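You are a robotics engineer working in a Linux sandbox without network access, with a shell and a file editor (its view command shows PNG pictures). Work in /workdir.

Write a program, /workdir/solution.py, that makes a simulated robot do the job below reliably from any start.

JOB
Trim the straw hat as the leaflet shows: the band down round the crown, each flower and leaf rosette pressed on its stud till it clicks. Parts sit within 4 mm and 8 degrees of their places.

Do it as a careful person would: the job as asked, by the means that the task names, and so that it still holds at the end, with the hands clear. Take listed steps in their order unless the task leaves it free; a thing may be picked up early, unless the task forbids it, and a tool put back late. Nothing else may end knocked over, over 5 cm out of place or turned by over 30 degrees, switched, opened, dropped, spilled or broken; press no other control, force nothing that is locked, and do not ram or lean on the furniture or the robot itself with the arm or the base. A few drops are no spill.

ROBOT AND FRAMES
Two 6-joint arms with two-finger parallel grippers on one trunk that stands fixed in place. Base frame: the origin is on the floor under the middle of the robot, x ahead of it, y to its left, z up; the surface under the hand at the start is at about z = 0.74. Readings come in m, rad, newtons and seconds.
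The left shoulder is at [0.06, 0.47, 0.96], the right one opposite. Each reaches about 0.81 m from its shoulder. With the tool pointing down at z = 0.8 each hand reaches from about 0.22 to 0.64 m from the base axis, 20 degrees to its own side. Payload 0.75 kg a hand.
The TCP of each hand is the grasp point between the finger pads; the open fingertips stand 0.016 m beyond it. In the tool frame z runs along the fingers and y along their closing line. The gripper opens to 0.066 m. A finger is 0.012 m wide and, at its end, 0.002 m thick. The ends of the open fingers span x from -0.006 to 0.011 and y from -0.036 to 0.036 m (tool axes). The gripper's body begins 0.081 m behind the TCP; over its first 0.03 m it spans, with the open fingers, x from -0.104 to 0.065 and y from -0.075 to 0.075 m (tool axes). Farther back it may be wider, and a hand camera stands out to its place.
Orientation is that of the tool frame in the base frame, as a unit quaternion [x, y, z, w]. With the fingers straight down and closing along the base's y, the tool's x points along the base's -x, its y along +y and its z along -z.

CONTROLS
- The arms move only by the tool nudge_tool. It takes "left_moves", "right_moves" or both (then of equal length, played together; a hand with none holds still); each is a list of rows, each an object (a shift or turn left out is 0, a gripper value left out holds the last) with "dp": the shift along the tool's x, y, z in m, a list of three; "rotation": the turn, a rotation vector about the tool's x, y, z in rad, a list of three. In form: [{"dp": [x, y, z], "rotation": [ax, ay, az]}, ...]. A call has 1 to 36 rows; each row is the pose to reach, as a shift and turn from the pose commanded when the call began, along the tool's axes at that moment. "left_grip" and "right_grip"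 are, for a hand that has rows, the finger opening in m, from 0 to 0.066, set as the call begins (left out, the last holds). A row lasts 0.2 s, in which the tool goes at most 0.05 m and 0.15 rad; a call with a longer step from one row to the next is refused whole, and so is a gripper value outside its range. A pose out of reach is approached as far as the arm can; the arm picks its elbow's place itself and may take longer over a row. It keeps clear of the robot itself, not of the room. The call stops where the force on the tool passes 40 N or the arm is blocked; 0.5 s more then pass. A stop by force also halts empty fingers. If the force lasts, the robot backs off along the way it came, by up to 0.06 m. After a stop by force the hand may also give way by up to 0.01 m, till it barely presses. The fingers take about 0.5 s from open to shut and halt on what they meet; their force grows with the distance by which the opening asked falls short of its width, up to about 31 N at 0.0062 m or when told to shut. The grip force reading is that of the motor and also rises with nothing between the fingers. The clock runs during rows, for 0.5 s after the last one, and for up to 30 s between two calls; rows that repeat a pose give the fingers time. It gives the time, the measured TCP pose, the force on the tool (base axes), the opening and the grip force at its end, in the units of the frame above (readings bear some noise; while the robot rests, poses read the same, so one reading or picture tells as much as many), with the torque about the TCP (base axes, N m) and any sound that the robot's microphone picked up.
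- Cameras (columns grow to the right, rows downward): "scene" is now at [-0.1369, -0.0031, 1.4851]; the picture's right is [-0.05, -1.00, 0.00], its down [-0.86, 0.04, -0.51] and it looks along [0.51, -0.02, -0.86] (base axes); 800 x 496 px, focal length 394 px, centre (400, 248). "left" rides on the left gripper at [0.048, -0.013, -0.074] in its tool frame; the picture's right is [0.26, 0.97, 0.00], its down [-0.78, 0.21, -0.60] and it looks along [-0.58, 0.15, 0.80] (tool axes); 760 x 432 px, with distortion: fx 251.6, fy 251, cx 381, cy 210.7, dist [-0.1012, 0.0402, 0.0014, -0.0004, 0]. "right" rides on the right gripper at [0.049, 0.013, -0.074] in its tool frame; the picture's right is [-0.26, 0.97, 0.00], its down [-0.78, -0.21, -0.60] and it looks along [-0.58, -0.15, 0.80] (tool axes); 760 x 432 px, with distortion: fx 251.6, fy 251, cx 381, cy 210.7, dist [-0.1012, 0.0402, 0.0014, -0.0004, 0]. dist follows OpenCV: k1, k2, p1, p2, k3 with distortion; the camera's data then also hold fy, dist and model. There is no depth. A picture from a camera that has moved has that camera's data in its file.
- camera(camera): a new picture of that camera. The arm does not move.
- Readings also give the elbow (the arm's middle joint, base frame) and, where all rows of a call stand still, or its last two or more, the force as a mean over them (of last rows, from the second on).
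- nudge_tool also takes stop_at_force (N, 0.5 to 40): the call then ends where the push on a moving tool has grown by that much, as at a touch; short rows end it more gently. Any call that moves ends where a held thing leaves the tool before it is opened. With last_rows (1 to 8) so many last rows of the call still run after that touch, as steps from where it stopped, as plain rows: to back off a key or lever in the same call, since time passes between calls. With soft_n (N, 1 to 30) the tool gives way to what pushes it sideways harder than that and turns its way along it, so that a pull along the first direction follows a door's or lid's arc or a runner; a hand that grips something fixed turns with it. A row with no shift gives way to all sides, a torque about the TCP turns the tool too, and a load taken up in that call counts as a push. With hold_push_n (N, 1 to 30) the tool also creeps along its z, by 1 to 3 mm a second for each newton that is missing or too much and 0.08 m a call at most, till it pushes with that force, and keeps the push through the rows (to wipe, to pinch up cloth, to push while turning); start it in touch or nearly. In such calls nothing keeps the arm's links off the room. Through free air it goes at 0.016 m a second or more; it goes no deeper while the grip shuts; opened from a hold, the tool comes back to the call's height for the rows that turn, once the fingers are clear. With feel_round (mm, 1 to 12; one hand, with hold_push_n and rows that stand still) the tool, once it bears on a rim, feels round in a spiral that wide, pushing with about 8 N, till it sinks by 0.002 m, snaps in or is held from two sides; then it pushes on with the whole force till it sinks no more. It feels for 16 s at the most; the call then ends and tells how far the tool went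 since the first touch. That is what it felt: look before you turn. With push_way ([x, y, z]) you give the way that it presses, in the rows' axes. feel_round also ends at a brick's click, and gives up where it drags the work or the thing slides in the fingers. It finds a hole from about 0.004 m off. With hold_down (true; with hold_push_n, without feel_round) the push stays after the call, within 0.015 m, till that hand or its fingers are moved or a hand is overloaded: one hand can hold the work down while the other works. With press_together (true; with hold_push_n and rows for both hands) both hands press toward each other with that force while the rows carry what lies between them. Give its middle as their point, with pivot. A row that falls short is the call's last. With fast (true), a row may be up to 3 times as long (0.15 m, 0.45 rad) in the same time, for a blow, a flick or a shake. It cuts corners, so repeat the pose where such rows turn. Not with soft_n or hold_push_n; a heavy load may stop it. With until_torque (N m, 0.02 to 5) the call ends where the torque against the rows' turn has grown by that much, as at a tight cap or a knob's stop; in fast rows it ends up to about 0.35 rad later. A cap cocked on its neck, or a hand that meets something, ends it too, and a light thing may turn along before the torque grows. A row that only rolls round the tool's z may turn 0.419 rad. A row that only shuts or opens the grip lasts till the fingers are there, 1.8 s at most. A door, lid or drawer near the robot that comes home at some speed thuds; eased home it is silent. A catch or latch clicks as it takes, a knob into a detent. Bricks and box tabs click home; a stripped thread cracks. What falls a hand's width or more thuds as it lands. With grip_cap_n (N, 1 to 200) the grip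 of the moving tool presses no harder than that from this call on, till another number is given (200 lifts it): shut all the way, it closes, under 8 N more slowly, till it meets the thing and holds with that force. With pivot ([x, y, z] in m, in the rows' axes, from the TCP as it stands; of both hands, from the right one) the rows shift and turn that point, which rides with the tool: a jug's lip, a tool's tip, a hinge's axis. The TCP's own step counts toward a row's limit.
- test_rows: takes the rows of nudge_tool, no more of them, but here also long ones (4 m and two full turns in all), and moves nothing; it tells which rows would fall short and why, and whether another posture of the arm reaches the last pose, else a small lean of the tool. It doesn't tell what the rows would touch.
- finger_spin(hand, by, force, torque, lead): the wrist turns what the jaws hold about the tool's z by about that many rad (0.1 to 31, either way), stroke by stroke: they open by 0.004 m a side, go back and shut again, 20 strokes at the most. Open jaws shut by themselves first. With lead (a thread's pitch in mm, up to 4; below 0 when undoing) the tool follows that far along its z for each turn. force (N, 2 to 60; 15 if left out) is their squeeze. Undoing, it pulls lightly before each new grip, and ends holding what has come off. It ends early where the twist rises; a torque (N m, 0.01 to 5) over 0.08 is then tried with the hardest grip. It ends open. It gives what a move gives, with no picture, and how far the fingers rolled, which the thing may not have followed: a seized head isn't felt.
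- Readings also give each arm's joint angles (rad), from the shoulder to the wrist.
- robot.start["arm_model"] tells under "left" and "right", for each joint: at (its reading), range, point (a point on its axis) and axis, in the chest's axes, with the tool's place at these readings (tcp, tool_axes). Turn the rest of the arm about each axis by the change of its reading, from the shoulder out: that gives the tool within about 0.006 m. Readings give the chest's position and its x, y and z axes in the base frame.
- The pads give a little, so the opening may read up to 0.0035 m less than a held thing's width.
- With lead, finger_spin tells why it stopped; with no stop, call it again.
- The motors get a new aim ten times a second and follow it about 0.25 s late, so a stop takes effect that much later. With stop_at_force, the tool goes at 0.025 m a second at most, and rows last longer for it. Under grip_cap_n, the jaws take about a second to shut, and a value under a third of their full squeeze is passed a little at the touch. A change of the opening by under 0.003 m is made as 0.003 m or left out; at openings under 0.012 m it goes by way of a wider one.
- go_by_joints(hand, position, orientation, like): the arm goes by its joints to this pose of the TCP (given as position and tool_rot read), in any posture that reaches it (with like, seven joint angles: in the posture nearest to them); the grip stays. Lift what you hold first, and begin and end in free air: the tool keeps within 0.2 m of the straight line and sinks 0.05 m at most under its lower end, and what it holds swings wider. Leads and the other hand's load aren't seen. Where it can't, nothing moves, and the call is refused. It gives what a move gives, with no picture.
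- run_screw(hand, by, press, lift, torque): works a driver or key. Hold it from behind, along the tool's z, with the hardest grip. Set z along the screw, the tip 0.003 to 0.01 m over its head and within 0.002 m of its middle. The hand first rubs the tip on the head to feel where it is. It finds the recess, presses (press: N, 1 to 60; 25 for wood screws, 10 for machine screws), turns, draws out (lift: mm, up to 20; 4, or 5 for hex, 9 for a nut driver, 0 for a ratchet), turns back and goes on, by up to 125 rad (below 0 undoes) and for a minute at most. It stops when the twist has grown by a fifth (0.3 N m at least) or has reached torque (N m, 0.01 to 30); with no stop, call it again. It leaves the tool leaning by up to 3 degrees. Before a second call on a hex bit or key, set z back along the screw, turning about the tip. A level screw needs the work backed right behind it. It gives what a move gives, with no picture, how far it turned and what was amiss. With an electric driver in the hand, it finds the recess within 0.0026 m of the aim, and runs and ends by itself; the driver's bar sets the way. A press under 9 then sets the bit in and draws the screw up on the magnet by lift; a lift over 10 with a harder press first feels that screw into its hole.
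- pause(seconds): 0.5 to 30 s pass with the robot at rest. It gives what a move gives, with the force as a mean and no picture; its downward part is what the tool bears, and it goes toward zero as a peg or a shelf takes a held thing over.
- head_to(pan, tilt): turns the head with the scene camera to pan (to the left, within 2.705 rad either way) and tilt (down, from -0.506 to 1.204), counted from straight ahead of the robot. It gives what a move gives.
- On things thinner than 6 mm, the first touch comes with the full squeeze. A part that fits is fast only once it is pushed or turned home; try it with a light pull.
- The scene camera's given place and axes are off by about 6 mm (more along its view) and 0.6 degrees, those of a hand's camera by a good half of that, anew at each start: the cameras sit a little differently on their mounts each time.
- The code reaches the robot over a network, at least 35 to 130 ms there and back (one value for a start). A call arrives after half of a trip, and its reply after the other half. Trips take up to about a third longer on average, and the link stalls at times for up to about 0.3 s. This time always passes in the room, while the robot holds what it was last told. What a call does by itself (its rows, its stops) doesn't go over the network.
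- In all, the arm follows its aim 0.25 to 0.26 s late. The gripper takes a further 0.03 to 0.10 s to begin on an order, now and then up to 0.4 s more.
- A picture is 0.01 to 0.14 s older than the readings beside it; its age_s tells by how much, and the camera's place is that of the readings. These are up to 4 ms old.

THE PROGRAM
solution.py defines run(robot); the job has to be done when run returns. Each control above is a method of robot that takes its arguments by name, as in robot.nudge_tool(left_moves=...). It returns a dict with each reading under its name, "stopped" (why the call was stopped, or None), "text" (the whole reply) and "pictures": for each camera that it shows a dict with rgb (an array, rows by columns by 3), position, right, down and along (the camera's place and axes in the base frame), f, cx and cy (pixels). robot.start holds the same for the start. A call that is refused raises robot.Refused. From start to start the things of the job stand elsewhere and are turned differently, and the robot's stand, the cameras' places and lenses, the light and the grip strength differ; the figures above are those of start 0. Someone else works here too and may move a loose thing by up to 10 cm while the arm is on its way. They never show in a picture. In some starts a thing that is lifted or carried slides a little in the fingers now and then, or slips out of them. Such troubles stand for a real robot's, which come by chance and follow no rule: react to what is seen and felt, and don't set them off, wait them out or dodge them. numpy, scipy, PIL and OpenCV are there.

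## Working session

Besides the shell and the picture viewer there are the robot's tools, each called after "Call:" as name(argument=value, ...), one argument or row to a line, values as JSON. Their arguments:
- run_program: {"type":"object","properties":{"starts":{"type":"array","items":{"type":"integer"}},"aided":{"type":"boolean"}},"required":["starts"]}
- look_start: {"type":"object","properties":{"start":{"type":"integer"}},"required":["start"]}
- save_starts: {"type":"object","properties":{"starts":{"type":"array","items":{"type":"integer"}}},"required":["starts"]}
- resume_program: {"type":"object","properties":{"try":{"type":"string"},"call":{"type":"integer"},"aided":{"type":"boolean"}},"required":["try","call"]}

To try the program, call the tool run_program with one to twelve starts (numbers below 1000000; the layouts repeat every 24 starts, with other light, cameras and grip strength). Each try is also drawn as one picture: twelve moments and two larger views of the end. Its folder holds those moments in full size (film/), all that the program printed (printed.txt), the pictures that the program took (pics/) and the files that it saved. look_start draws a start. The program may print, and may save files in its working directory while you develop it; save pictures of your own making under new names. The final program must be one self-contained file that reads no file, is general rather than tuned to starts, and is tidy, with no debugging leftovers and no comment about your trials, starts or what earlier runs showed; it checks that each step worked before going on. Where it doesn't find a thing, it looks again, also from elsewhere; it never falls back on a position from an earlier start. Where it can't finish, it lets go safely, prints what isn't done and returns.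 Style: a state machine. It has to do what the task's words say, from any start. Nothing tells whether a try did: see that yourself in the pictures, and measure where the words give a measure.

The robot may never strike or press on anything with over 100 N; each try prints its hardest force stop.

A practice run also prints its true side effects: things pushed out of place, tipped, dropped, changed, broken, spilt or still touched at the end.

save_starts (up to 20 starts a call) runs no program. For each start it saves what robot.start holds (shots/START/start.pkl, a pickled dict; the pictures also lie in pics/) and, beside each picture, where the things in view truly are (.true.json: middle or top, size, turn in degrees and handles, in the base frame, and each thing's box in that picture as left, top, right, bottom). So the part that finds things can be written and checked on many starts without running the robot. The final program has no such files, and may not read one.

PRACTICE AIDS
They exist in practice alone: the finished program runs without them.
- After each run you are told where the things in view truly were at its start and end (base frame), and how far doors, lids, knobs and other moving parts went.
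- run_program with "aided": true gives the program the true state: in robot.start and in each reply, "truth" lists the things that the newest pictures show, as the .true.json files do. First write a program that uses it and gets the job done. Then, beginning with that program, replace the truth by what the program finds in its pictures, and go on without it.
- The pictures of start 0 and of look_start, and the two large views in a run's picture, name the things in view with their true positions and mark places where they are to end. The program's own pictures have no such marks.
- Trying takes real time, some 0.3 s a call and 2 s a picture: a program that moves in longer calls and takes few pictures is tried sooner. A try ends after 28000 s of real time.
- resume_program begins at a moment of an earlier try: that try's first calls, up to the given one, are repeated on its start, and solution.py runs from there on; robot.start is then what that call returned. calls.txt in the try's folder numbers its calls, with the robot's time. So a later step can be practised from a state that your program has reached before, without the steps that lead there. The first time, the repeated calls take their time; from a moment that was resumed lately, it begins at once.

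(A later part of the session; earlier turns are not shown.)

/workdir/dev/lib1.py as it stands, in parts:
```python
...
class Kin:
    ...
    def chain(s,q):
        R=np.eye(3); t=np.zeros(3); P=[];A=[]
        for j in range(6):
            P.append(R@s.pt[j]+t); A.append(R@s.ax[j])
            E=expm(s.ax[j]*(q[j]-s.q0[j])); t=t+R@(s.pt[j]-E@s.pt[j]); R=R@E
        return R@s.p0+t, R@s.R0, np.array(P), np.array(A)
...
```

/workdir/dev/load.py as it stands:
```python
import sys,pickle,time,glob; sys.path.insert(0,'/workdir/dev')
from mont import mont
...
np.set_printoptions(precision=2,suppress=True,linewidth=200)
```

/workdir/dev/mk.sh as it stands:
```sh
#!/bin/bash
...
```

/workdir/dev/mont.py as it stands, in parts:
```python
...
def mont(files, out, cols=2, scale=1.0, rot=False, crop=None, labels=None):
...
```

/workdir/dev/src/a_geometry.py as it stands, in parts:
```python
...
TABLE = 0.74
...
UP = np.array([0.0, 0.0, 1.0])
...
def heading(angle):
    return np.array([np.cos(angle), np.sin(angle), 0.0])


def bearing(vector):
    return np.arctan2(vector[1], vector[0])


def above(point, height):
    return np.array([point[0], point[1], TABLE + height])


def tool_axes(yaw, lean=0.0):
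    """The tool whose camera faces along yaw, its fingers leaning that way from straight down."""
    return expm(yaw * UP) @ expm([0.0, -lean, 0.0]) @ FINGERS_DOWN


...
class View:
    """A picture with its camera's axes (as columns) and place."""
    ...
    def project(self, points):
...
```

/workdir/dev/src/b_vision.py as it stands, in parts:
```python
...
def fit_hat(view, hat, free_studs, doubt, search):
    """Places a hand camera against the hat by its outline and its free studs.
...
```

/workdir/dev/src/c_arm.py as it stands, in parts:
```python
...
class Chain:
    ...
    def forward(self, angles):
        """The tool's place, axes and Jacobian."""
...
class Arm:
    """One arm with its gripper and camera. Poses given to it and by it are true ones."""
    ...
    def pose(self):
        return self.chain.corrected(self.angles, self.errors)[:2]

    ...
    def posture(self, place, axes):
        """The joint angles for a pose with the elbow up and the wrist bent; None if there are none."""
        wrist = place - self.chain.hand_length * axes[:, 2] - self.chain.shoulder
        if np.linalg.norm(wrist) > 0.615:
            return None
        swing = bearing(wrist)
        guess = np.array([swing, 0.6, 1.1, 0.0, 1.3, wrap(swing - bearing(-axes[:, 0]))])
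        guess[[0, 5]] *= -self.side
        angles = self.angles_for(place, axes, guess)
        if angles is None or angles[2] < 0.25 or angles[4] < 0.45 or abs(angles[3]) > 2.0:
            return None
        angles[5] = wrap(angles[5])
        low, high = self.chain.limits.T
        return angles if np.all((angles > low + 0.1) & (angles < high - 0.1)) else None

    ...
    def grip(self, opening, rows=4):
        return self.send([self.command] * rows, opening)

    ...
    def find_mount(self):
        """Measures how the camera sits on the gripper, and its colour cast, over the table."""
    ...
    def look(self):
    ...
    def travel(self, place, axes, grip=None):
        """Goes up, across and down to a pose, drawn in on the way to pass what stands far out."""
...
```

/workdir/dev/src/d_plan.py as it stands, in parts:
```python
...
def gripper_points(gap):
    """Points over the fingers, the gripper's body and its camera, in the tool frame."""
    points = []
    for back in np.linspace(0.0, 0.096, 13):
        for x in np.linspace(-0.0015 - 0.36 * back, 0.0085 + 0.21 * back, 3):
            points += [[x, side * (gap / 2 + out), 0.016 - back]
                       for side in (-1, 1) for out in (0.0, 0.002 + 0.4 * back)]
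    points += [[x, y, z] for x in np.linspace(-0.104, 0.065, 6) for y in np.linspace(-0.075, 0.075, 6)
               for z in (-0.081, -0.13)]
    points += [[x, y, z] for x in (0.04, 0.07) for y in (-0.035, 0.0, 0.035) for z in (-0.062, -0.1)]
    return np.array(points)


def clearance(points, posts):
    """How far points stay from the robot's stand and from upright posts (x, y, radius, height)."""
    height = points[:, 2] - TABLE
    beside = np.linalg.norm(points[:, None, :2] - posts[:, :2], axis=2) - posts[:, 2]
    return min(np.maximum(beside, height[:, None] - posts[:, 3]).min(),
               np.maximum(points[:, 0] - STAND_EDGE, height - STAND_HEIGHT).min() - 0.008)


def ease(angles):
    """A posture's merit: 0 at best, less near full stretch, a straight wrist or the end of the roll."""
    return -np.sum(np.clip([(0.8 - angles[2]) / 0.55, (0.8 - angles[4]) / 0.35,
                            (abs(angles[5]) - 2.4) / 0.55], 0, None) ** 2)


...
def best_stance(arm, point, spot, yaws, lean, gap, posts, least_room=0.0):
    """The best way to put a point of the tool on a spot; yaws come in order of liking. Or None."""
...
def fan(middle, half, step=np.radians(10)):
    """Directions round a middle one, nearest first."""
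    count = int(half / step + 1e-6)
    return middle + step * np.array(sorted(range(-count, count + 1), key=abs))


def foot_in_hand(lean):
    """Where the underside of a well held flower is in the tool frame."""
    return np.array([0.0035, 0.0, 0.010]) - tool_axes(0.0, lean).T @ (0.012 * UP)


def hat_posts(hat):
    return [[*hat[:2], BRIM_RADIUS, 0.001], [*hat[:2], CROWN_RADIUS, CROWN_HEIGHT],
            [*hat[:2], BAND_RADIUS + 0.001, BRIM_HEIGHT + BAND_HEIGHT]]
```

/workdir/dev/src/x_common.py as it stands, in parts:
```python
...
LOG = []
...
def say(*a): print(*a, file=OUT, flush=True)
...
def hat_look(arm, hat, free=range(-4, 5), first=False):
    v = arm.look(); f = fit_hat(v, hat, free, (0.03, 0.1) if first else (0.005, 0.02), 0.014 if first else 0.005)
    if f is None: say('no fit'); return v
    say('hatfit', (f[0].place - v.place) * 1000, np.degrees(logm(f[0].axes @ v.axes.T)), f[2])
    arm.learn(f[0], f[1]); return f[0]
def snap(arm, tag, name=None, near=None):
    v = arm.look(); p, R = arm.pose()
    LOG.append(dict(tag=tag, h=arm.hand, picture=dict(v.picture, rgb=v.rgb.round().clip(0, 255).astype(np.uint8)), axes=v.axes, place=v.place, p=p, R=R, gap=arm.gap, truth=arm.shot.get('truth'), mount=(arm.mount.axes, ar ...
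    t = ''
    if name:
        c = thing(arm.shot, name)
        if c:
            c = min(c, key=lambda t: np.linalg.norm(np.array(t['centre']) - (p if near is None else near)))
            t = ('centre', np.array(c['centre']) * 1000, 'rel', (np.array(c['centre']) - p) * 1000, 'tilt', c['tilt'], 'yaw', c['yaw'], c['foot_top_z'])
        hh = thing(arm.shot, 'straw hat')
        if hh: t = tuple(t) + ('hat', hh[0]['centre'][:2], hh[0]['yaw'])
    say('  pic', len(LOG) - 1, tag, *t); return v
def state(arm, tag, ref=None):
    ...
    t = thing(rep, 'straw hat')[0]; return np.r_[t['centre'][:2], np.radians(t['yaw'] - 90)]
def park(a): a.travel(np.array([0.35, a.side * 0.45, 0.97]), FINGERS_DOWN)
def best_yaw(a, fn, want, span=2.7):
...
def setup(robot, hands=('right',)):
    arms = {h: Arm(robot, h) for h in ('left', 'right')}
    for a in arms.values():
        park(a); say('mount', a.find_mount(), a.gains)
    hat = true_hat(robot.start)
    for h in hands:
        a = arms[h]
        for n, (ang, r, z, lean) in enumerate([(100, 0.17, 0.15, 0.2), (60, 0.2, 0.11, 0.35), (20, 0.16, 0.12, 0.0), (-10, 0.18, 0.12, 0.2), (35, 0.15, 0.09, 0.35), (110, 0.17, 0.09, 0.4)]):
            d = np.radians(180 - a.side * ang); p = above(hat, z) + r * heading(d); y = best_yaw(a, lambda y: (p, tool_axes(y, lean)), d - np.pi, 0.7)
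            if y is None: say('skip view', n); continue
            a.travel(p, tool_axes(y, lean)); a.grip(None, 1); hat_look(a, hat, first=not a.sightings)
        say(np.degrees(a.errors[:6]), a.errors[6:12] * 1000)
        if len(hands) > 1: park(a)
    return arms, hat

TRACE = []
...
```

```bash
cd /workdir; sed -i 's/angles\[4\] < 0.45/angles[4] < 0.2/' dev/src/c_arm.py; sed -i 's|(0.8 - angles\[4\]) / 0.35|(0.7 - angles[4]) / 0.45|' dev/src/d_plan.py
cat > dev/src/x7.py <<'E'
def go(robot):
    a = Arm(robot, 'right'); b = Arm(robot, 'left'); park(a); park(b); a.find_mount(); b.find_mount()
    for x0, y, yaw, lean in [(0.33, -0.03, 0, 0.42), (0.33, -0.03, 0.35, 0.42), (0.33, -0.03, 0.7, 0.42), (0.33, -0.03, 1.57, 0.42), (0.33, -0.03, 0, 0.0), (0.33, -0.25, 2.6, 0.42), (0.33, -0.47, 2.6, 0.42)]:
        R = tool_axes(yaw, lean); a.travel(np.array([x0, y, 0.89]), R)
        o, f, _ = a.chain.forward(a.command)
        rows = [{'dp': (f.T @ (np.array([x0 - 0.005 * n, y, TABLE + 0.023]) - o)).tolist(), 'rotation': [0, 0, 0]} for n in range(34)]
        say(y, yaw, lean, robot.test_rows(right_moves=rows)['text'][:420])
    a.travel(np.array([0.33, -0.14, 0.89]), tool_axes(0.0, 0.0)); b.travel(np.array([0.34, 0.1, 0.98]), tool_axes(-1.57, 0.8)); snap(b, 'side'); LOG[-1]['other'] = a.pose()
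    a.travel(np.array([0.33, -0.14, 0.89]), tool_axes(1.57, 0.0)); snap(b, 'side'); LOG[-1]['other'] = a.pose()
    a.travel(np.array([0.33, -0.14, 0.89]), tool_axes(-1.57, 0.0)); snap(b, 'side'); LOG[-1]['other'] = a.pose()
E
dev/mk.sh x7
```

```text
(no output)
```

Call:
run_program(
  starts=[0],
  aided=true,
)

```text
start 0: the program ran to its end; ended at 74 s after 40 calls; force stops 0; side effects: none; picture: runs/016_start0/film.png
truly, at the start (base frame, m): straw hat middle [0.491, 0.004, 0.778], turned -92.0 degrees; blue hat band middle [0.394, 0.277, 0.756], turned -86.0 degrees; leaf rosette middle [0.39, -0.197, 0.752], turned 66.0 degrees; blue anemone middle [0.277, -0.413, 0.751], turned -39.0 degrees; pink hat rose middle [0.646, 0.352, 0.756], turned 0.0 degrees; white blossom middle [0.522, -0.412, 0.751], turned 106.0 degrees; red hat rose middle [0.488, -0.313, 0.758], turned -61.0 degrees; white blossom middle [0.295, -0.125, 0.751], turned 92.0 degrees; pink hat rose middle [0.443, -0.417, 0.756], turned 85.0 degrees; blue anemone middle [0.553, 0.244, 0.751], turned -76.0 degrees; leaf rosette middle [0.489, -0.231, 0.752], turned -108.0 degrees; large orange ribbon reel middle [0.778, -0.458, 0.753], turned -70.0 degrees; leaflet middle [0.782, -0.06, 0.873], turned -89.0 degrees
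truly, at the end (base frame, m): straw hat middle [0.491, 0.004, 0.778], turned -92.0 degrees; blue hat band middle [0.394, 0.277, 0.756], turned -86.0 degrees; leaf rosette middle [0.39, -0.197, 0.752], turned 66.0 degrees; blue anemone middle [0.277, -0.413, 0.751], turned -39.0 degrees; pink hat rose middle [0.646, 0.352, 0.756], turned 0.0 degrees; white blossom middle [0.522, -0.412, 0.751], turned 106.0 degrees; red hat rose middle [0.488, -0.313, 0.758], turned -61.0 degrees; white blossom middle [0.295, -0.125, 0.751], turned 92.0 degrees; pink hat rose middle [0.443, -0.417, 0.756], turned 85.0 degrees; leaf rosette middle [0.489, -0.231, 0.752], turned -108.0 degrees
```

```bash
cd /workdir; cat runs/016_start0/out.txt | cut -c1-450; python - <<'E'
import sys; sys.path.insert(0,'/workdir/dev')
from load import *
L=pickle.load(open('/workdir/runs/016_start0/log.pkl','rb')); ims=[]
for l in L:
    v=View(l['picture'],l['axes'],l['place']); p,R=l['other']; im=np.ascontiguousarray((255*(v.rgb/255.)**0.5).astype(np.uint8))
    for q in v.project(p+gripper_points(0.066)@R.T): cv2.circle(im,tuple(q.astype(int)),1,(255,0,255),-1)
    ims.append(im)
mont(ims,'/tmp/a.png',3,1.3,True,(190,60,570,432))
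E
```

```text
-0.03 0 0.42 right hand would fall short: row 14, 15, 16, 17, 18, 19, 20, 21, 22, 23, 24, 25, 26, 27, 28, 29, 30, 31, 32, 33, 34 (row 14: the arm would meet the robot's body; short by 0.006 m and 0.0 rad; no clear posture reaches the last pose from here)
-0.03 0.35 0.42 right hand would fall short: row 14, 15, 16, 17, 18, 19, 20, 21, 22, 23, 24, 25, 26, 27, 28, 29, 30, 31, 32, 33, 34 (row 14: the arm would meet the robot's body; short by 0.005 m and 0.0 rad; no clear posture reaches the last pose from here)
-0.03 0.7 0.42 right hand would fall short: row 15, 16, 17, 18, 19, 20, 21, 22, 23, 24, 25, 26, 27, 28, 29, 30, 31, 32, 33, 34 (row 15: the arm would meet the robot's body; short by 0.004 m and 0.0 rad; no clear posture reaches the last pose from here)
-0.03 1.57 0.42 right hand would fall short: row 17, 18, 19, 20, 21, 22, 23, 24, 25, 26, 27, 28, 29, 30, 31, 32, 33, 34 (row 17: the arm would meet the robot's body; short by 0.004 m and 0.0 rad; no clear posture reaches the last pose from here)
-0.03 0 0.0 right hand would fall short: row 21, 22, 23, 24, 25, 26, 27, 28, 29, 30, 31, 32, 33, 34 (row 21: the arm would meet the robot's body; short by 0.005 m and 0.0 rad; no clear posture reaches the last pose from here)
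-0.25 2.6 0.42 right hand would fall short: row 26, 27, 28, 29, 30, 31, 32, 33, 34 (row 26: the arm would meet the robot's body; short by 0.007 m and 0.0 rad; no clear posture reaches the last pose from here)
-0.47 2.6 0.42 right hand would fall short: row 25, 26, 27, 28, 29, 30, 31, 32, 33, 34 (row 25: the arm would meet the robot's body; short by 0.006 m and 0.0 rad; no clear posture reaches the last pose from here)
  pic 0 side
  pic 1 side
  pic 2 side
```

View /tmp/a.png

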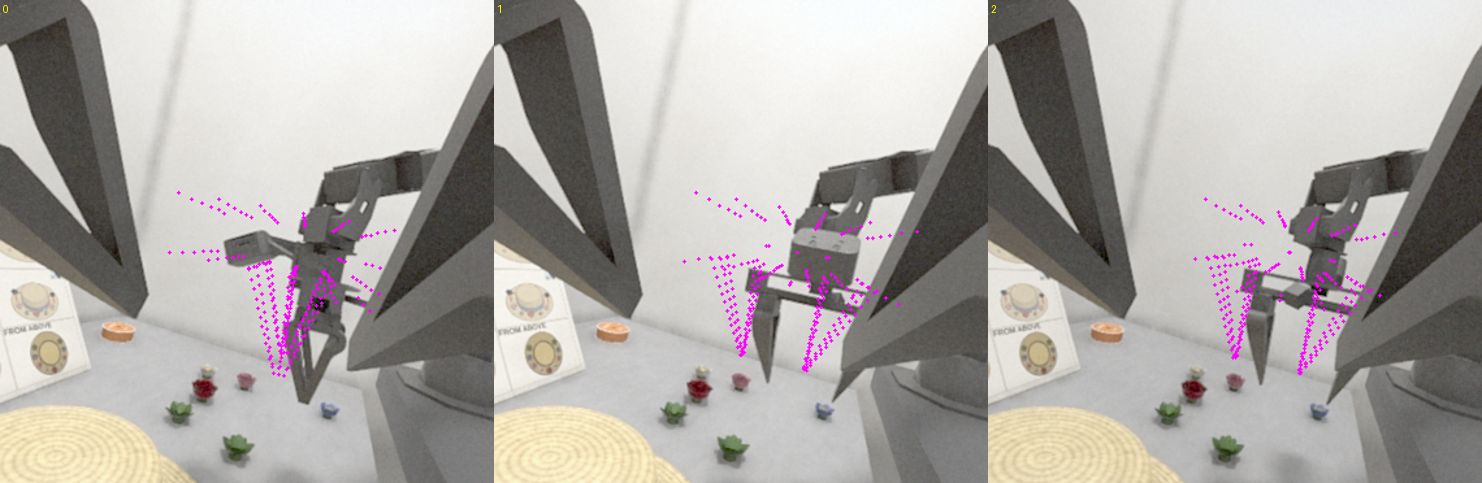

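```bash
cd /workdir; python - <<'E'
p='/workdir/dev/src/d_plan.py'; s=open(p).read()
i=s.index('    points += [[x, y, z] for x in np.linspace(-0.104'); j=s.index('    return np.array(points)')
s=s[:i]+'''    for xs, half_width, zs in (((-0.035, 0.028), 0.075, (-0.081, -0.11)),          # rail
                               ((0.04, 0.065), 0.03, (-0.068, -0.09)),             # camera
                               ((-0.104, -0.07, -0.04), 0.045, (-0.095, -0.14)),   # box
                               ((-0.03, 0.03), 0.035, (-0.14, -0.19))):            # wrist
        points += [[x, y, z] for x in xs for y in np.linspace(-half_width, half_width, 5) for z in zs]
'''+s[j:]
s=s.replace(".min() - 0.008)",".min() - 0.01)")
open(p,'w').write(s)
p='/workdir/dev/src/x_common.py'; s=open(p).read()
s=s.replace("a.side * 0.45, 0.97","a.side * 0.5, 0.97")
i=s.index('    for h in hands:'); j=s.index('    return arms, hat')
s=s[:i]+'''    for h in hands:
        a = arms[h]; home = bearing(a.chain.shoulder[:2] - hat[:2])
        for ang, r, z, lean in [(0, 0.16, 0.17, 0.05), (50, 0.17, 0.12, 0.45), (25, 0.13, 0.125, 0.0), (-30, 0.18, 0.12, 0.3), (-60, 0.15, 0.125, 0.1), (-50, 0.17, 0.115, 0.45), (0, 0.2, 0.115, 0.2), (-15, 0.15, 0.115, 0.35)]:
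            d = home - a.side * np.radians(ang); st = best_stance(a, np.zeros(3), above(hat, z) + r * heading(d), fan(d + np.pi, 0.55), lean, 0.066, np.array(hat_posts(hat)))
            if st is None: say('skip view', ang); continue
            a.travel(st.place, st.axes); a.grip(None, 1); hat_look(a, hat, first=not a.sightings)
            if len(a.sightings) == 6: break
        say(np.degrees(a.errors[:6]), a.errors[6:12] * 1000)
        if len(hands) > 1: park(a)
'''+s[j:]
s=s.replace("v = arm.look(); f = fit_hat(v, hat, free","v = snap(arm, 'cal'); f = fit_hat(v, hat, free")
s=s.replace("    say('  pic', len(LOG) - 1, tag, *t); return v","    if t: say('  pic', len(LOG) - 1, tag, *t)\n    return v")
open(p,'w').write(s)
E
cat > dev/src/x8.py <<'E'
def scene(robot, tag):
    r = robot.camera(camera='scene'); v = View(r['pictures']['scene']); LOG.append(dict(tag=tag, picture=v.picture, axes=v.axes, place=v.place, truth=r['truth'])); return r['truth']
def go(robot):
    robot.head_to(pan=-0.08, tilt=0.86)
    arms, hat = setup(robot, ('left', 'right')); T = scene(robot, 'scene')
    F = [t for t in T if t['size'][0] < 0.05 and t['centre'][0] < 0.75 and t['name'].split()[0] in ('red', 'pink', 'white', 'blue', 'leaf')]; B = [t for t in T if 'band' in t['name']][0]
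    posts = np.array(hat_posts(hat) + [[*t['centre'][:2], t['size'][0] / 2, t['size'][2]] for t in F + [B]])
    for h, a in arms.items():
        for n, t in enumerate(F):
            c = np.array(t['centre'])
            if c[1] * a.side < 0: continue
            for lean in (0.42, 0.55):
                st = best_stance(a, foot_in_hand(lean), above(c, 0), fan(bearing(c - a.chain.shoulder), np.pi), lean, t['size'][0] + 0.012, np.delete(posts, n + 3, 0))
                if st: break
            if not st: say('NO STANCE', t); continue
            a.travel(st.place + 0.048 * UP, st.axes); a.grip(None, 1); snap(a, 'hover'); LOG[-1]['target'] = t
            say(t['name'], c, 'merit %.1f' % st.merit, lean, np.degrees(a.angles).round(), 'err', (a.pose()[0] - st.place - 0.048 * UP) * 1000, [l for l in a.reply['text'].split('\n') if 'short' in l])
        if h == 'left':
            c = np.array(B['centre'])
            for d in (2.0, 0.5):
                st = best_stance(a, np.zeros(3), above(c, 0.11) + 0.0875 * heading(d), [d + np.pi / 2, d - np.pi / 2], 0.0, 0.066, posts)
                if st: a.travel(st.place, st.axes); a.grip(None, 1); snap(a, 'band'); LOG[-1]['target'] = B
        park(a)
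E
dev/mk.sh x8
```

```text
(no output)
```

Call:
run_program(
  starts=[2,9,10,11,12,13,20,21],
  aided=true,
)

```text
start 2: the program ran to its end; ended at 222 s after 121 calls; force stops 0; side effects: none; picture: runs/017_start2/film.png
truly, at the start (base frame, m): straw hat middle [0.335, -0.044, 0.778], turned 178.0 degrees; blue hat band middle [0.363, 0.367, 0.756], turned 22.0 degrees; leaf rosette middle [0.332, -0.243, 0.752], turned -75.0 degrees; blue anemone middle [0.41, -0.239, 0.751], turned 3.0 degrees; pink hat rose middle [0.358, 0.175, 0.756], turned -115.0 degrees; white blossom middle [0.543, -0.409, 0.751], turned 159.0 degrees; red hat rose middle [0.257, -0.266, 0.758], turned 68.0 degrees; white blossom middle [0.46, -0.308, 0.751], turned 137.0 degrees; pink hat rose middle [0.386, -0.417, 0.756], turned 93.0 degrees; blue anemone middle [0.534, 0.238, 0.751], turned 135.0 degrees; leaf rosette middle [0.317, -0.406, 0.752], turned -108.0 degrees; leaflet middle [0.689, -0.057, 0.873], turned -86.0 degrees
truly, at the end (base frame, m): straw hat middle [0.335, -0.044, 0.778], turned 178.0 degrees; blue hat band middle [0.363, 0.367, 0.756], turned 22.0 degrees; leaf rosette middle [0.332, -0.243, 0.752], turned -75.0 degrees; blue anemone middle [0.41, -0.239, 0.751], turned 3.0 degrees; pink hat rose middle [0.358, 0.175, 0.756], turned -115.0 degrees; white blossom middle [0.543, -0.409, 0.751], turned 159.0 degrees; red hat rose middle [0.257, -0.266, 0.758], turned 68.0 degrees; white blossom middle [0.46, -0.308, 0.751], turned 137.0 degrees; pink hat rose middle [0.386, -0.417, 0.756], turned 93.0 degrees; blue anemone middle [0.534, 0.238, 0.751], turned 135.0 degrees; leaf rosette middle [0.317, -0.406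, 0.752], turned -108.0 degrees; drilled block middle [0.458, 0.855, 0.761], turned -90.0 degrees; large orange ribbon reel middle [0.728, -0.458, 0.753], turned -70.0 degrees; black stock box middle [0.728, 0.402, 0.769], turned -93.0 degrees

start 9: the program ran to its end; ended at 225 s after 129 calls; force stops 0; side effects: none; picture: runs/017_start9/film.png
truly, at the start (base frame, m): straw hat middle [0.397, -0.051, 0.778], turned -177.0 degrees; blue hat band middle [0.318, 0.264, 0.756], turned -101.0 degrees; leaf rosette middle [0.46, -0.288, 0.752], turned 144.0 degrees; blue anemone middle [0.423, -0.525, 0.751], turned -147.0 degrees; pink hat rose middle [0.516, 0.173, 0.756], turned 69.0 degrees; white blossom middle [0.225, -0.459, 0.751], turned 78.0 degrees; red hat rose middle [0.292, -0.37, 0.758], turned 82.0 degrees; white blossom middle [0.317, -0.276, 0.751], turned -66.0 degrees; pink hat rose middle [0.394, -0.383, 0.756], turned -26.0 degrees; blue anemone middle [0.512, 0.294, 0.751], turned 145.0 degrees; leaf rosette middle [0.343, -0.528, 0.752], turned 12.0 degrees; leaflet middle [0.694, -0.127, 0.873], turned -91.0 degrees
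truly, at the end (base frame, m): straw hat middle [0.397, -0.051, 0.778], turned -177.0 degrees; blue hat band middle [0.318, 0.264, 0.756], turned -101.0 degrees; leaf rosette middle [0.46, -0.288, 0.752], turned 144.0 degrees; blue anemone middle [0.423, -0.525, 0.751], turned -147.0 degrees; pink hat rose middle [0.516, 0.173, 0.756], turned 69.0 degrees; white blossom middle [0.233, -0.38, 0.751], turned 79.0 degrees; red hat rose middle [0.292, -0.37, 0.758], turned 82.0 degrees; white blossom middle [0.317, -0.276, 0.751], turned -66.0 degrees; pink hat rose middle [0.394, -0.383, 0.756], turned -26.0 degrees; blue anemone middle [0.512, 0.294, 0.751], turned 145.0 degrees; leaf rosette middle [0.343, -0.528, 0.752], turned 12.0 degrees; drilled block middle [0.458, 0.805, 0.761], turned -90.0 degrees; large orange ribbon reel middle [0.728, -0.508, 0.753], turned -70.0 degrees

start 10: the program ran to its end; ended at 205 s after 126 calls; force stops 0; side effects: none; picture: runs/017_start10/film.png
truly, at the start (base frame, m): straw hat middle [0.426, -0.042, 0.778], turned -90.0 degrees; blue hat band middle [0.428, 0.359, 0.756], turned -175.0 degrees; leaf rosette middle [0.372, -0.39, 0.752], turned 137.0 degrees; blue anemone middle [0.386, -0.259, 0.751], turned -134.0 degrees; pink hat rose middle [0.569, 0.279, 0.756], turned 177.0 degrees; white blossom middle [0.584, -0.401, 0.751], turned -40.0 degrees; red hat rose middle [0.462, -0.32, 0.758], turned 104.0 degrees; white blossom middle [0.251, -0.269, 0.751], turned -12.0 degrees; pink hat rose middle [0.473, -0.251, 0.756], turned -71.0 degrees; blue anemone middle [0.369, 0.22, 0.751], turned -21.0 degrees; leaf rosette middle [0.564, -0.283, 0.752], turned -148.0 degrees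; leaflet middle [0.737, -0.145, 0.873], turned -91.0 degrees; large orange ribbon reel middle [0.778, -0.458, 0.753], turned -70.0 degrees
truly, at the end (base frame, m): straw hat middle [0.426, -0.042, 0.778], turned -90.0 degrees; blue hat band middle [0.428, 0.359, 0.756], turned -175.0 degrees; leaf rosette middle [0.372, -0.39, 0.752], turned 137.0 degrees; blue anemone middle [0.386, -0.259, 0.751], turned -134.0 degrees; pink hat rose middle [0.569, 0.279, 0.756], turned 177.0 degrees; white blossom middle [0.584, -0.401, 0.751], turned -40.0 degrees; red hat rose middle [0.462, -0.32, 0.758], turned 104.0 degrees; white blossom middle [0.251, -0.269, 0.751], turned -12.0 degrees; pink hat rose middle [0.473, -0.251, 0.756], turned -71.0 degrees; blue anemone middle [0.369, 0.22, 0.751], turned -21.0 degrees; leaf rosette middle [0.564, -0.283, 0.752], turned -148.0 degrees; drilled block middle [0.508, 0.855, 0.761], turned -90.0 degrees

start 11: the program ran to its end; ended at 223 s after 130 calls; force stops 0; side effects: none; picture: runs/017_start11/film.png
truly, at the start (base frame, m): straw hat middle [0.419, -0.024, 0.778], turned -2.0 degrees; blue hat band middle [0.354, 0.256, 0.756], turned 108.0 degrees; leaf rosette middle [0.281, -0.384, 0.752], turned 103.0 degrees; blue anemone middle [0.447, -0.238, 0.751], turned -120.0 degrees; pink hat rose middle [0.54, 0.373, 0.756], turned -130.0 degrees; white blossom middle [0.374, -0.249, 0.751], turned -66.0 degrees; red hat rose middle [0.668, -0.425, 0.758], turned 127.0 degrees; white blossom middle [0.25, -0.245, 0.751], turned 64.0 degrees; pink hat rose middle [0.528, -0.229, 0.756], turned -117.0 degrees; blue anemone middle [0.566, 0.233, 0.751], turned 148.0 degrees;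 leaf rosette middle [0.56, -0.421, 0.752], turned -49.0 degrees; leaflet middle [0.745, 0.059, 0.873], turned -95.0 degrees
truly, at the end (base frame, m): straw hat middle [0.419, -0.024, 0.778], turned -2.0 degrees; blue hat band middle [0.354, 0.256, 0.756], turned 108.0 degrees; leaf rosette middle [0.281, -0.384, 0.752], turned 103.0 degrees; blue anemone middle [0.447, -0.238, 0.751], turned -120.0 degrees; pink hat rose middle [0.54, 0.373, 0.756], turned -130.0 degrees; white blossom middle [0.374, -0.249, 0.751], turned -66.0 degrees; red hat rose middle [0.668, -0.425, 0.758], turned 127.0 degrees; white blossom middle [0.25, -0.245, 0.751], turned 64.0 degrees; pink hat rose middle [0.528, -0.229, 0.756], turned -117.0 degrees; blue anemone middle [0.566, 0.233, 0.751], turned 148.0 degrees; leaf rosette middle [0.56, -0.421, 0.752], turned -49.0 degrees; drilled block middle [0.508, 0.855, 0.761], turned -90.0 degrees

start 12: the program ran to its end; ended at 202 s after 127 calls; force stops 0; side effects: none; picture: runs/017_start12/film.png
truly, at the start (base frame, m): straw hat middle [0.425, -0.105, 0.778], turned -91.0 degrees; blue hat band middle [0.401, 0.217, 0.756], turned 63.0 degrees; leaf rosette middle [0.556, -0.324, 0.752], turned -176.0 degrees; blue anemone middle [0.588, -0.415, 0.751], turned 8.0 degrees; pink hat rose middle [0.562, 0.172, 0.756], turned 103.0 degrees; white blossom middle [0.384, -0.399, 0.751], turned -123.0 degrees; red hat rose middle [0.361, -0.306, 0.758], turned 49.0 degrees; white blossom middle [0.512, -0.405, 0.751], turned -14.0 degrees; pink hat rose middle [0.623, -0.328, 0.756], turned 137.0 degrees; blue anemone middle [0.629, 0.073, 0.751], turned 20.0 degrees; leaf rosette middle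 [0.659, -0.434, 0.752], turned -140.0 degrees
truly, at the end (base frame, m): straw hat middle [0.425, -0.105, 0.778], turned -91.0 degrees; blue hat band middle [0.401, 0.217, 0.756], turned 63.0 degrees; leaf rosette middle [0.556, -0.324, 0.752], turned -176.0 degrees; blue anemone middle [0.588, -0.415, 0.751], turned 8.0 degrees; pink hat rose middle [0.562, 0.172, 0.756], turned 103.0 degrees; white blossom middle [0.384, -0.399, 0.751], turned -123.0 degrees; red hat rose middle [0.361, -0.306, 0.758], turned 49.0 degrees; white blossom middle [0.512, -0.405, 0.751], turned -14.0 degrees; pink hat rose middle [0.623, -0.328, 0.756], turned 137.0 degrees; blue anemone middle [0.629, 0.073, 0.751], turned 20.0 degrees; leaf rosette middle [0.659, -0.434, 0.752], turned -140.0 degrees; drilled block middle [0.558, 0.805, 0.761], turned -90.0 degrees

start 13: the program ran to its end; ended at 223 s after 129 calls; force stops 0; side effects: none; picture: runs/017_start13/film.png
truly, at the start (base frame, m): straw hat middle [0.413, -0.038, 0.778], turned -90.0 degrees; blue hat band middle [0.358, 0.24, 0.756], turned 98.0 degrees; leaf rosette middle [0.478, -0.279, 0.752], turned 69.0 degrees; blue anemone middle [0.514, -0.493, 0.751], turned 60.0 degrees; pink hat rose middle [0.672, 0.239, 0.756], turned 133.0 degrees; white blossom middle [0.296, -0.47, 0.751], turned 33.0 degrees; red hat rose middle [0.364, -0.28, 0.758], turned 21.0 degrees; white blossom middle [0.281, -0.272, 0.751], turned 52.0 degrees; pink hat rose middle [0.541, -0.394, 0.756], turned -137.0 degrees; blue anemone middle [0.565, 0.172, 0.751], turned -161.0 degrees; leaf rosette middle [0.256, -0.349, 0.752], turned 161.0 degrees
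truly, at the end (base frame, m): straw hat middle [0.413, -0.038, 0.778], turned -90.0 degrees; blue hat band middle [0.358, 0.24, 0.756], turned 98.0 degrees; leaf rosette middle [0.478, -0.279, 0.752], turned 69.0 degrees; blue anemone middle [0.514, -0.493, 0.751], turned 60.0 degrees; pink hat rose middle [0.672, 0.239, 0.756], turned 133.0 degrees; white blossom middle [0.296, -0.47, 0.751], turned 33.0 degrees; red hat rose middle [0.364, -0.28, 0.758], turned 21.0 degrees; white blossom middle [0.281, -0.272, 0.751], turned 52.0 degrees; pink hat rose middle [0.541, -0.394, 0.756], turned -137.0 degrees; blue anemone middle [0.565, 0.172, 0.751], turned -161.0 degrees; leaf rosette middle [0.256, -0.349, 0.752], turned 161.0 degrees; drilled block middle [0.508, 0.855, 0.761], turned -90.0 degrees

start 20: the program ran to its end; ended at 223 s after 124 calls; force stops 0; side effects: none; picture: runs/017_start20/film.png
truly, at the start (base frame, m): straw hat middle [0.353, 0.009, 0.778], turned -91.0 degrees; blue hat band middle [0.29, 0.297, 0.756], turned 82.0 degrees; leaf rosette middle [0.283, -0.331, 0.752], turned -63.0 degrees; blue anemone middle [0.309, -0.468, 0.751], turned -26.0 degrees; pink hat rose middle [0.475, 0.389, 0.756], turned 14.0 degrees; white blossom middle [0.46, -0.398, 0.751], turned 121.0 degrees; red hat rose middle [0.374, -0.359, 0.758], turned -20.0 degrees; white blossom middle [0.293, -0.216, 0.751], turned 99.0 degrees; pink hat rose middle [0.577, -0.271, 0.756], turned -178.0 degrees; blue anemone middle [0.57, 0.317, 0.751], turned 164.0 degrees; leaf rosette middle [0.369, -0.186, 0.752], turned 166.0 degrees; leaflet middle [0.668, 0.032, 0.873], turned -84.0 degrees; large orange ribbon reel middle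 [0.728, -0.458, 0.753], turned -70.0 degrees
truly, at the end (base frame, m): straw hat middle [0.353, 0.009, 0.778], turned -91.0 degrees; blue hat band middle [0.29, 0.297, 0.756], turned 82.0 degrees; leaf rosette middle [0.283, -0.331, 0.752], turned -63.0 degrees; blue anemone middle [0.309, -0.468, 0.751], turned -26.0 degrees; pink hat rose middle [0.475, 0.389, 0.756], turned 14.0 degrees; white blossom middle [0.46, -0.398, 0.751], turned 121.0 degrees; red hat rose middle [0.374, -0.359, 0.758], turned -20.0 degrees; white blossom middle [0.293, -0.216, 0.751], turned 99.0 degrees; pink hat rose middle [0.577, -0.271, 0.756], turned -178.0 degrees; blue anemone middle [0.57, 0.317, 0.751], turned 164.0 degrees; leaf rosette middle [0.369, -0.186, 0.752], turned 166.0 degrees; drilled block middle [0.458, 0.855, 0.761], turned -90.0 degrees; black stock box middle [0.728, 0.402, 0.769], turned -93.0 degrees; large orange ribbon reel middle [0.728, -0.458, 0.753], turned -70.0 degrees

start 21: the program ran to its end; ended at 204 s after 124 calls; force stops 0; side effects: none; picture: runs/017_start21/film.png
truly, at the start (base frame, m): straw hat middle [0.452, -0.024, 0.778], turned 104.0 degrees; blue hat band middle [0.395, 0.27, 0.756], turned -92.0 degrees; leaf rosette middle [0.325, -0.339, 0.752], turned -21.0 degrees; blue anemone middle [0.454, -0.511, 0.751], turned 154.0 degrees; pink hat rose middle [0.569, 0.216, 0.756], turned -79.0 degrees; white blossom middle [0.612, -0.38, 0.751], turned 60.0 degrees; red hat rose middle [0.462, -0.333, 0.758], turned -83.0 degrees; white blossom middle [0.328, -0.255, 0.751], turned 106.0 degrees; pink hat rose middle [0.486, -0.427, 0.756], turned 54.0 degrees; blue anemone middle [0.695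, 0.204, 0.751], turned 153.0 degrees; leaf rosette middle [0.623, -0.277, 0.752], turned 169.0 degrees
truly, at the end (base frame, m): straw hat middle [0.452, -0.024, 0.778], turned 104.0 degrees; blue hat band middle [0.395, 0.27, 0.756], turned -92.0 degrees; leaf rosette middle [0.325, -0.339, 0.752], turned -21.0 degrees; blue anemone middle [0.454, -0.511, 0.751], turned 154.0 degrees; pink hat rose middle [0.629, 0.281, 0.756], turned -77.0 degrees; white blossom middle [0.612, -0.38, 0.751], turned 60.0 degrees; red hat rose middle [0.462, -0.333, 0.758], turned -83.0 degrees; white blossom middle [0.328, -0.255, 0.751], turned 106.0 degrees; pink hat rose middle [0.486, -0.427, 0.756], turned 54.0 degrees; blue anemone middle [0.695, 0.204, 0.751], turned 153.0 degrees; leaf rosette middle [0.623, -0.277, 0.752], turned 169.0 degrees
```

```bash
cd /workdir/dev; ls -la . src; cat mk.sh; cat load.py; cat show.py; cat src/a_geometry.py
```

```text
.:
total 96
drwxr-xr-x 3 agent agent 4096 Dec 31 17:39 .
drwxr-xr-x 7 agent agent 4096 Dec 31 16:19 ..
-rw-r--r-- 1 agent agent 1206 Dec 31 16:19 e1.py
-rw-r--r-- 1 agent agent  853 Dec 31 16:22 e2.py
-rw-r--r-- 1 agent agent 1105 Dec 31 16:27 e3.py
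-rw-r--r-- 1 agent agent  675 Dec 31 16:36 e4.py
-rw-r--r-- 1 agent agent 4463 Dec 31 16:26 finger_fit.py
-rw-r--r-- 1 agent agent 1552 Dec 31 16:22 geo.py
-rw-r--r-- 1 agent agent 1970 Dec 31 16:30 geo2.py
-rw-r--r-- 1 agent agent 3518 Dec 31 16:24 geofit.py
-rw-r--r-- 1 agent agent 4629 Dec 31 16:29 hatfit.py
-rw-r--r-- 1 agent agent  909 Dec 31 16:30 kinid.py
-rw-r--r-- 1 agent agent 1874 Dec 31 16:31 kinid2.py
-rw-r--r-- 1 agent agent 1643 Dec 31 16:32 lagfit.py
-rw-r--r-- 1 agent agent 2678 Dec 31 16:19 lib0.py
-rw-r--r-- 1 agent agent 3921 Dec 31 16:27 lib1.py
-rw-r--r-- 1 agent agent  253 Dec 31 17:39 load.py
-rwxr-xr-x 1 agent agent  123 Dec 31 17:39 mk.sh
-rw-r--r-- 1 agent agent 1254 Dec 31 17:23 mont.py
-rw-r--r-- 1 agent agent  609 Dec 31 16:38 show.py
drwxr-xr-x 2 agent agent 4096 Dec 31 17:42 src
-rw-r--r-- 1 agent agent 1206 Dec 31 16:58 t_foot.py

src:
total 92
drwxr-xr-x 2 agent agent  4096 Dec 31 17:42 .
drwxr-xr-x 3 agent agent  4096 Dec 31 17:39 ..
-rw-r--r-- 1 agent agent  4783 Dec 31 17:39 a_geometry.py
-rw-r--r-- 1 agent agent 13452 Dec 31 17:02 b_vision.py
-rw-r--r-- 1 agent agent 17234 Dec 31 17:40 c_arm.py
-rw-r--r-- 1 agent agent  3600 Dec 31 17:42 d_plan.py
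-rw-r--r-- 1 agent agent  1869 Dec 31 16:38 x1.py
-rw-r--r-- 1 agent agent  1965 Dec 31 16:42 x2.py
-rw-r--r-- 1 agent agent  3560 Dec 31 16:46 x3.py
-rw-r--r-- 1 agent agent  3768 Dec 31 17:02 x4.py
-rw-r--r-- 1 agent agent  1204 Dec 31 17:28 x5.py
-rw-r--r-- 1 agent agent  2704 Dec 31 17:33 x6.py
-rw-r--r-- 1 agent agent  1050 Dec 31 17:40 x7.py
-rw-r--r-- 1 agent agent  1734 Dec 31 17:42 x8.py
-rw-r--r-- 1 agent agent  3838 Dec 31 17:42 x_common.py
#!/bin/bash
cd /workdir/dev/src; cat a_geometry.py b_vision.py c_arm.py d_plan.py x_common.py $1.py > /workdir/solution.py
import sys,pickle,time,glob; sys.path.insert(0,'/workdir/dev')
from mont import mont
exec(''.join(open(f'/workdir/dev/src/{f}.py').read() for f in ('a_geometry','b_vision','c_arm','d_plan')))
np.set_printoptions(precision=2,suppress=True,linewidth=200)
import sys,glob,pickle; sys.path.insert(0,'/workdir/dev')
from mont import mont
import argparse
a=argparse.ArgumentParser(); a.add_argument('ix',nargs='+',type=int); a.add_argument('-d',default=None); a.add_argument('-c',type=int,default=3); a.add_argument('-s',type=float,default=1); a.add_argument('--crop',default='200,60,560,400')
x=a.parse_args(); d=x.d or sorted(glob.glob('/workdir/runs/*'))[-1]
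L=pickle.load(open(d+'/log.pkl','rb'))
mont([L[i]['picture']['rgb'] for i in x.ix],'/tmp/a.png',x.c,x.s,True,tuple(map(int,x.crop.split(','))) if x.crop!='0' else None,[f"{i} {L[i]['tag']}" for i in x.ix])
import cv2
import numpy as np
from scipy.ndimage import gaussian_filter1d, map_coordinates
from scipy.optimize import least_squares
from scipy.spatial.transform import Rotation

# Sizes in metres; heights count from the table top unless they name it.
TABLE = 0.74
BRIM_RADIUS, BRIM_HEIGHT = 0.150, 0.004
CROWN_RADIUS, CROWN_HEIGHT = 0.085, 0.076
HAT_PROFILE = np.array(
    [[0.148, 0.0], [0.150, 0.002], [0.148, 0.004]]
    + [[0.085 - 0.002 * u, 0.004 + 0.068 * u] for u in np.linspace(0, 1, 8)]
    + [[0.078, 0.076]])
STUD_CIRCLE, STUD_STEP = 0.120, np.pi / 6
STUD_DISC_RADIUS, STUD_DISC_HEIGHT = 0.007, 0.0044
PIN_HEIGHT, SEAT_HEIGHT = 0.011, 0.0048
FOOT_RADIUS = 0.009
BAND_RADIUS, BAND_HEIGHT = 0.0875, 0.032
STAND_EDGE, STAND_HEIGHT = 0.18, 0.115

UP = np.array([0.0, 0.0, 1.0])
FINGERS_DOWN = np.diag([-1.0, 1.0, -1.0])


def expm(vector):
    return Rotation.from_rotvec(vector).as_matrix()


def logm(matrix):
    return Rotation.from_matrix(matrix).as_rotvec()


def orthonormal(matrix):
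    u, _, v = np.linalg.svd(matrix)
    return u @ v


def unit(vectors):
    return vectors / (np.linalg.norm(vectors, axis=-1, keepdims=True) + 1e-12)


def wrap(angle):
    return (angle + np.pi) % (2 * np.pi) - np.pi


def heading(angle):
    return np.array([np.cos(angle), np.sin(angle), 0.0])


def bearing(vector):
    return np.arctan2(vector[1], vector[0])


def above(point, height):
    return np.array([point[0], point[1], TABLE + height])


def tool_axes(yaw, lean=0.0):
    """The tool whose camera faces along yaw, its fingers leaning that way from straight down."""
    return expm(yaw * UP) @ expm([0.0, -lean, 0.0]) @ FINGERS_DOWN


def sample(image, pixels):
    return map_coordinates(image, [pixels[..., 1], pixels[..., 0]], order=1, mode="nearest")


def stud_point(hat, index, height=STUD_DISC_HEIGHT):
    """A stud of the hat at (x, y, direction of the middle stud); index runs from -4 to 4."""
    return above(hat, height) + STUD_CIRCLE * heading(hat[2] + index * STUD_STEP)


class View:
    """A picture with its camera's axes (as columns) and place."""

    def __init__(self, picture, axes=None, place=None):
        self.picture = picture
        self.rgb = picture["rgb"]
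        if axes is None:
            axes = orthonormal(np.array([picture["right"], picture["down"], picture["along"]]).T)
            place = np.array(picture["position"], float)
        self.axes, self.place = axes, place
        self.focal = np.array([picture["f"], picture.get("fy", picture["f"])])
        self.centre = np.array([picture["cx"], picture["cy"]])
        self.distortion = np.array(picture.get("dist", np.zeros(5)), float)

    def shifted(self, change):
        """The same picture with the camera moved by change[:3] and turned by change[3:]."""
        return View(self.picture, expm(change[3:]) @ self.axes, self.place + change[:3])

    def project(self, points):
        local = (np.asarray(points) - self.place) @ self.axes
        depth = np.maximum(local[..., 2], 1e-3)
        x, y = local[..., 0] / depth, local[..., 1] / depth
        k1, k2, p1, p2, k3 = self.distortion
        r2 = np.minimum(x * x + y * y, 6.0)
        gain = 1 + r2 * (k1 + r2 * (k2 + r2 * k3))
        x, y = (x * gain + 2 * p1 * x * y + p2 * (r2 + 2 * x * x),
                y * gain + p1 * (r2 + 2 * y * y) + 2 * p2 * x * y)
        return np.stack([x, y], -1) * self.focal + self.centre

    def contains(self, pixels, margin=6):
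        size = np.array(self.rgb.shape[1::-1])
        return np.all((pixels > margin) & (pixels < size - 1 - margin), axis=-1)

    def local_rays(self, pixels):
        if len(pixels) == 0:
            return np.zeros((0, 3))
        normal = (np.asarray(pixels, float) - self.centre) / self.focal
        normal = cv2.undistortPointsIter(normal.reshape(-1, 1, 2), np.eye(3), self.distortion,
                                         None, None, (3, 30, 1e-9)).reshape(-1, 2)
        return unit(np.c_[normal, np.ones(len(normal))])

    def on_level(self, pixels, height):
        """Where the rays of these pixels meet the level at this height."""
        rays = self.local_rays(pixels) @ self.axes.T
        reach = (TABLE + height - self.place[2]) / np.minimum(rays[:, 2], -1e-3)
        return self.place + rays * reach[:, None]

    def plan(self, middle, half, step, image=None):
        """The level square round a point as a picture: columns along x, rows along y."""
        count = int(round(half / step))
        x, y = np.meshgrid(*[np.arange(-count, count + 1) * step] * 2)
        pixels = self.project(middle + np.dstack([x, y, np.zeros_like(x)])).astype(np.float32)
        image = self.rgb if image is None else image
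        return cv2.remap(image.astype(np.float32), pixels[..., 0], pixels[..., 1], cv2.INTER_LINEAR)
```

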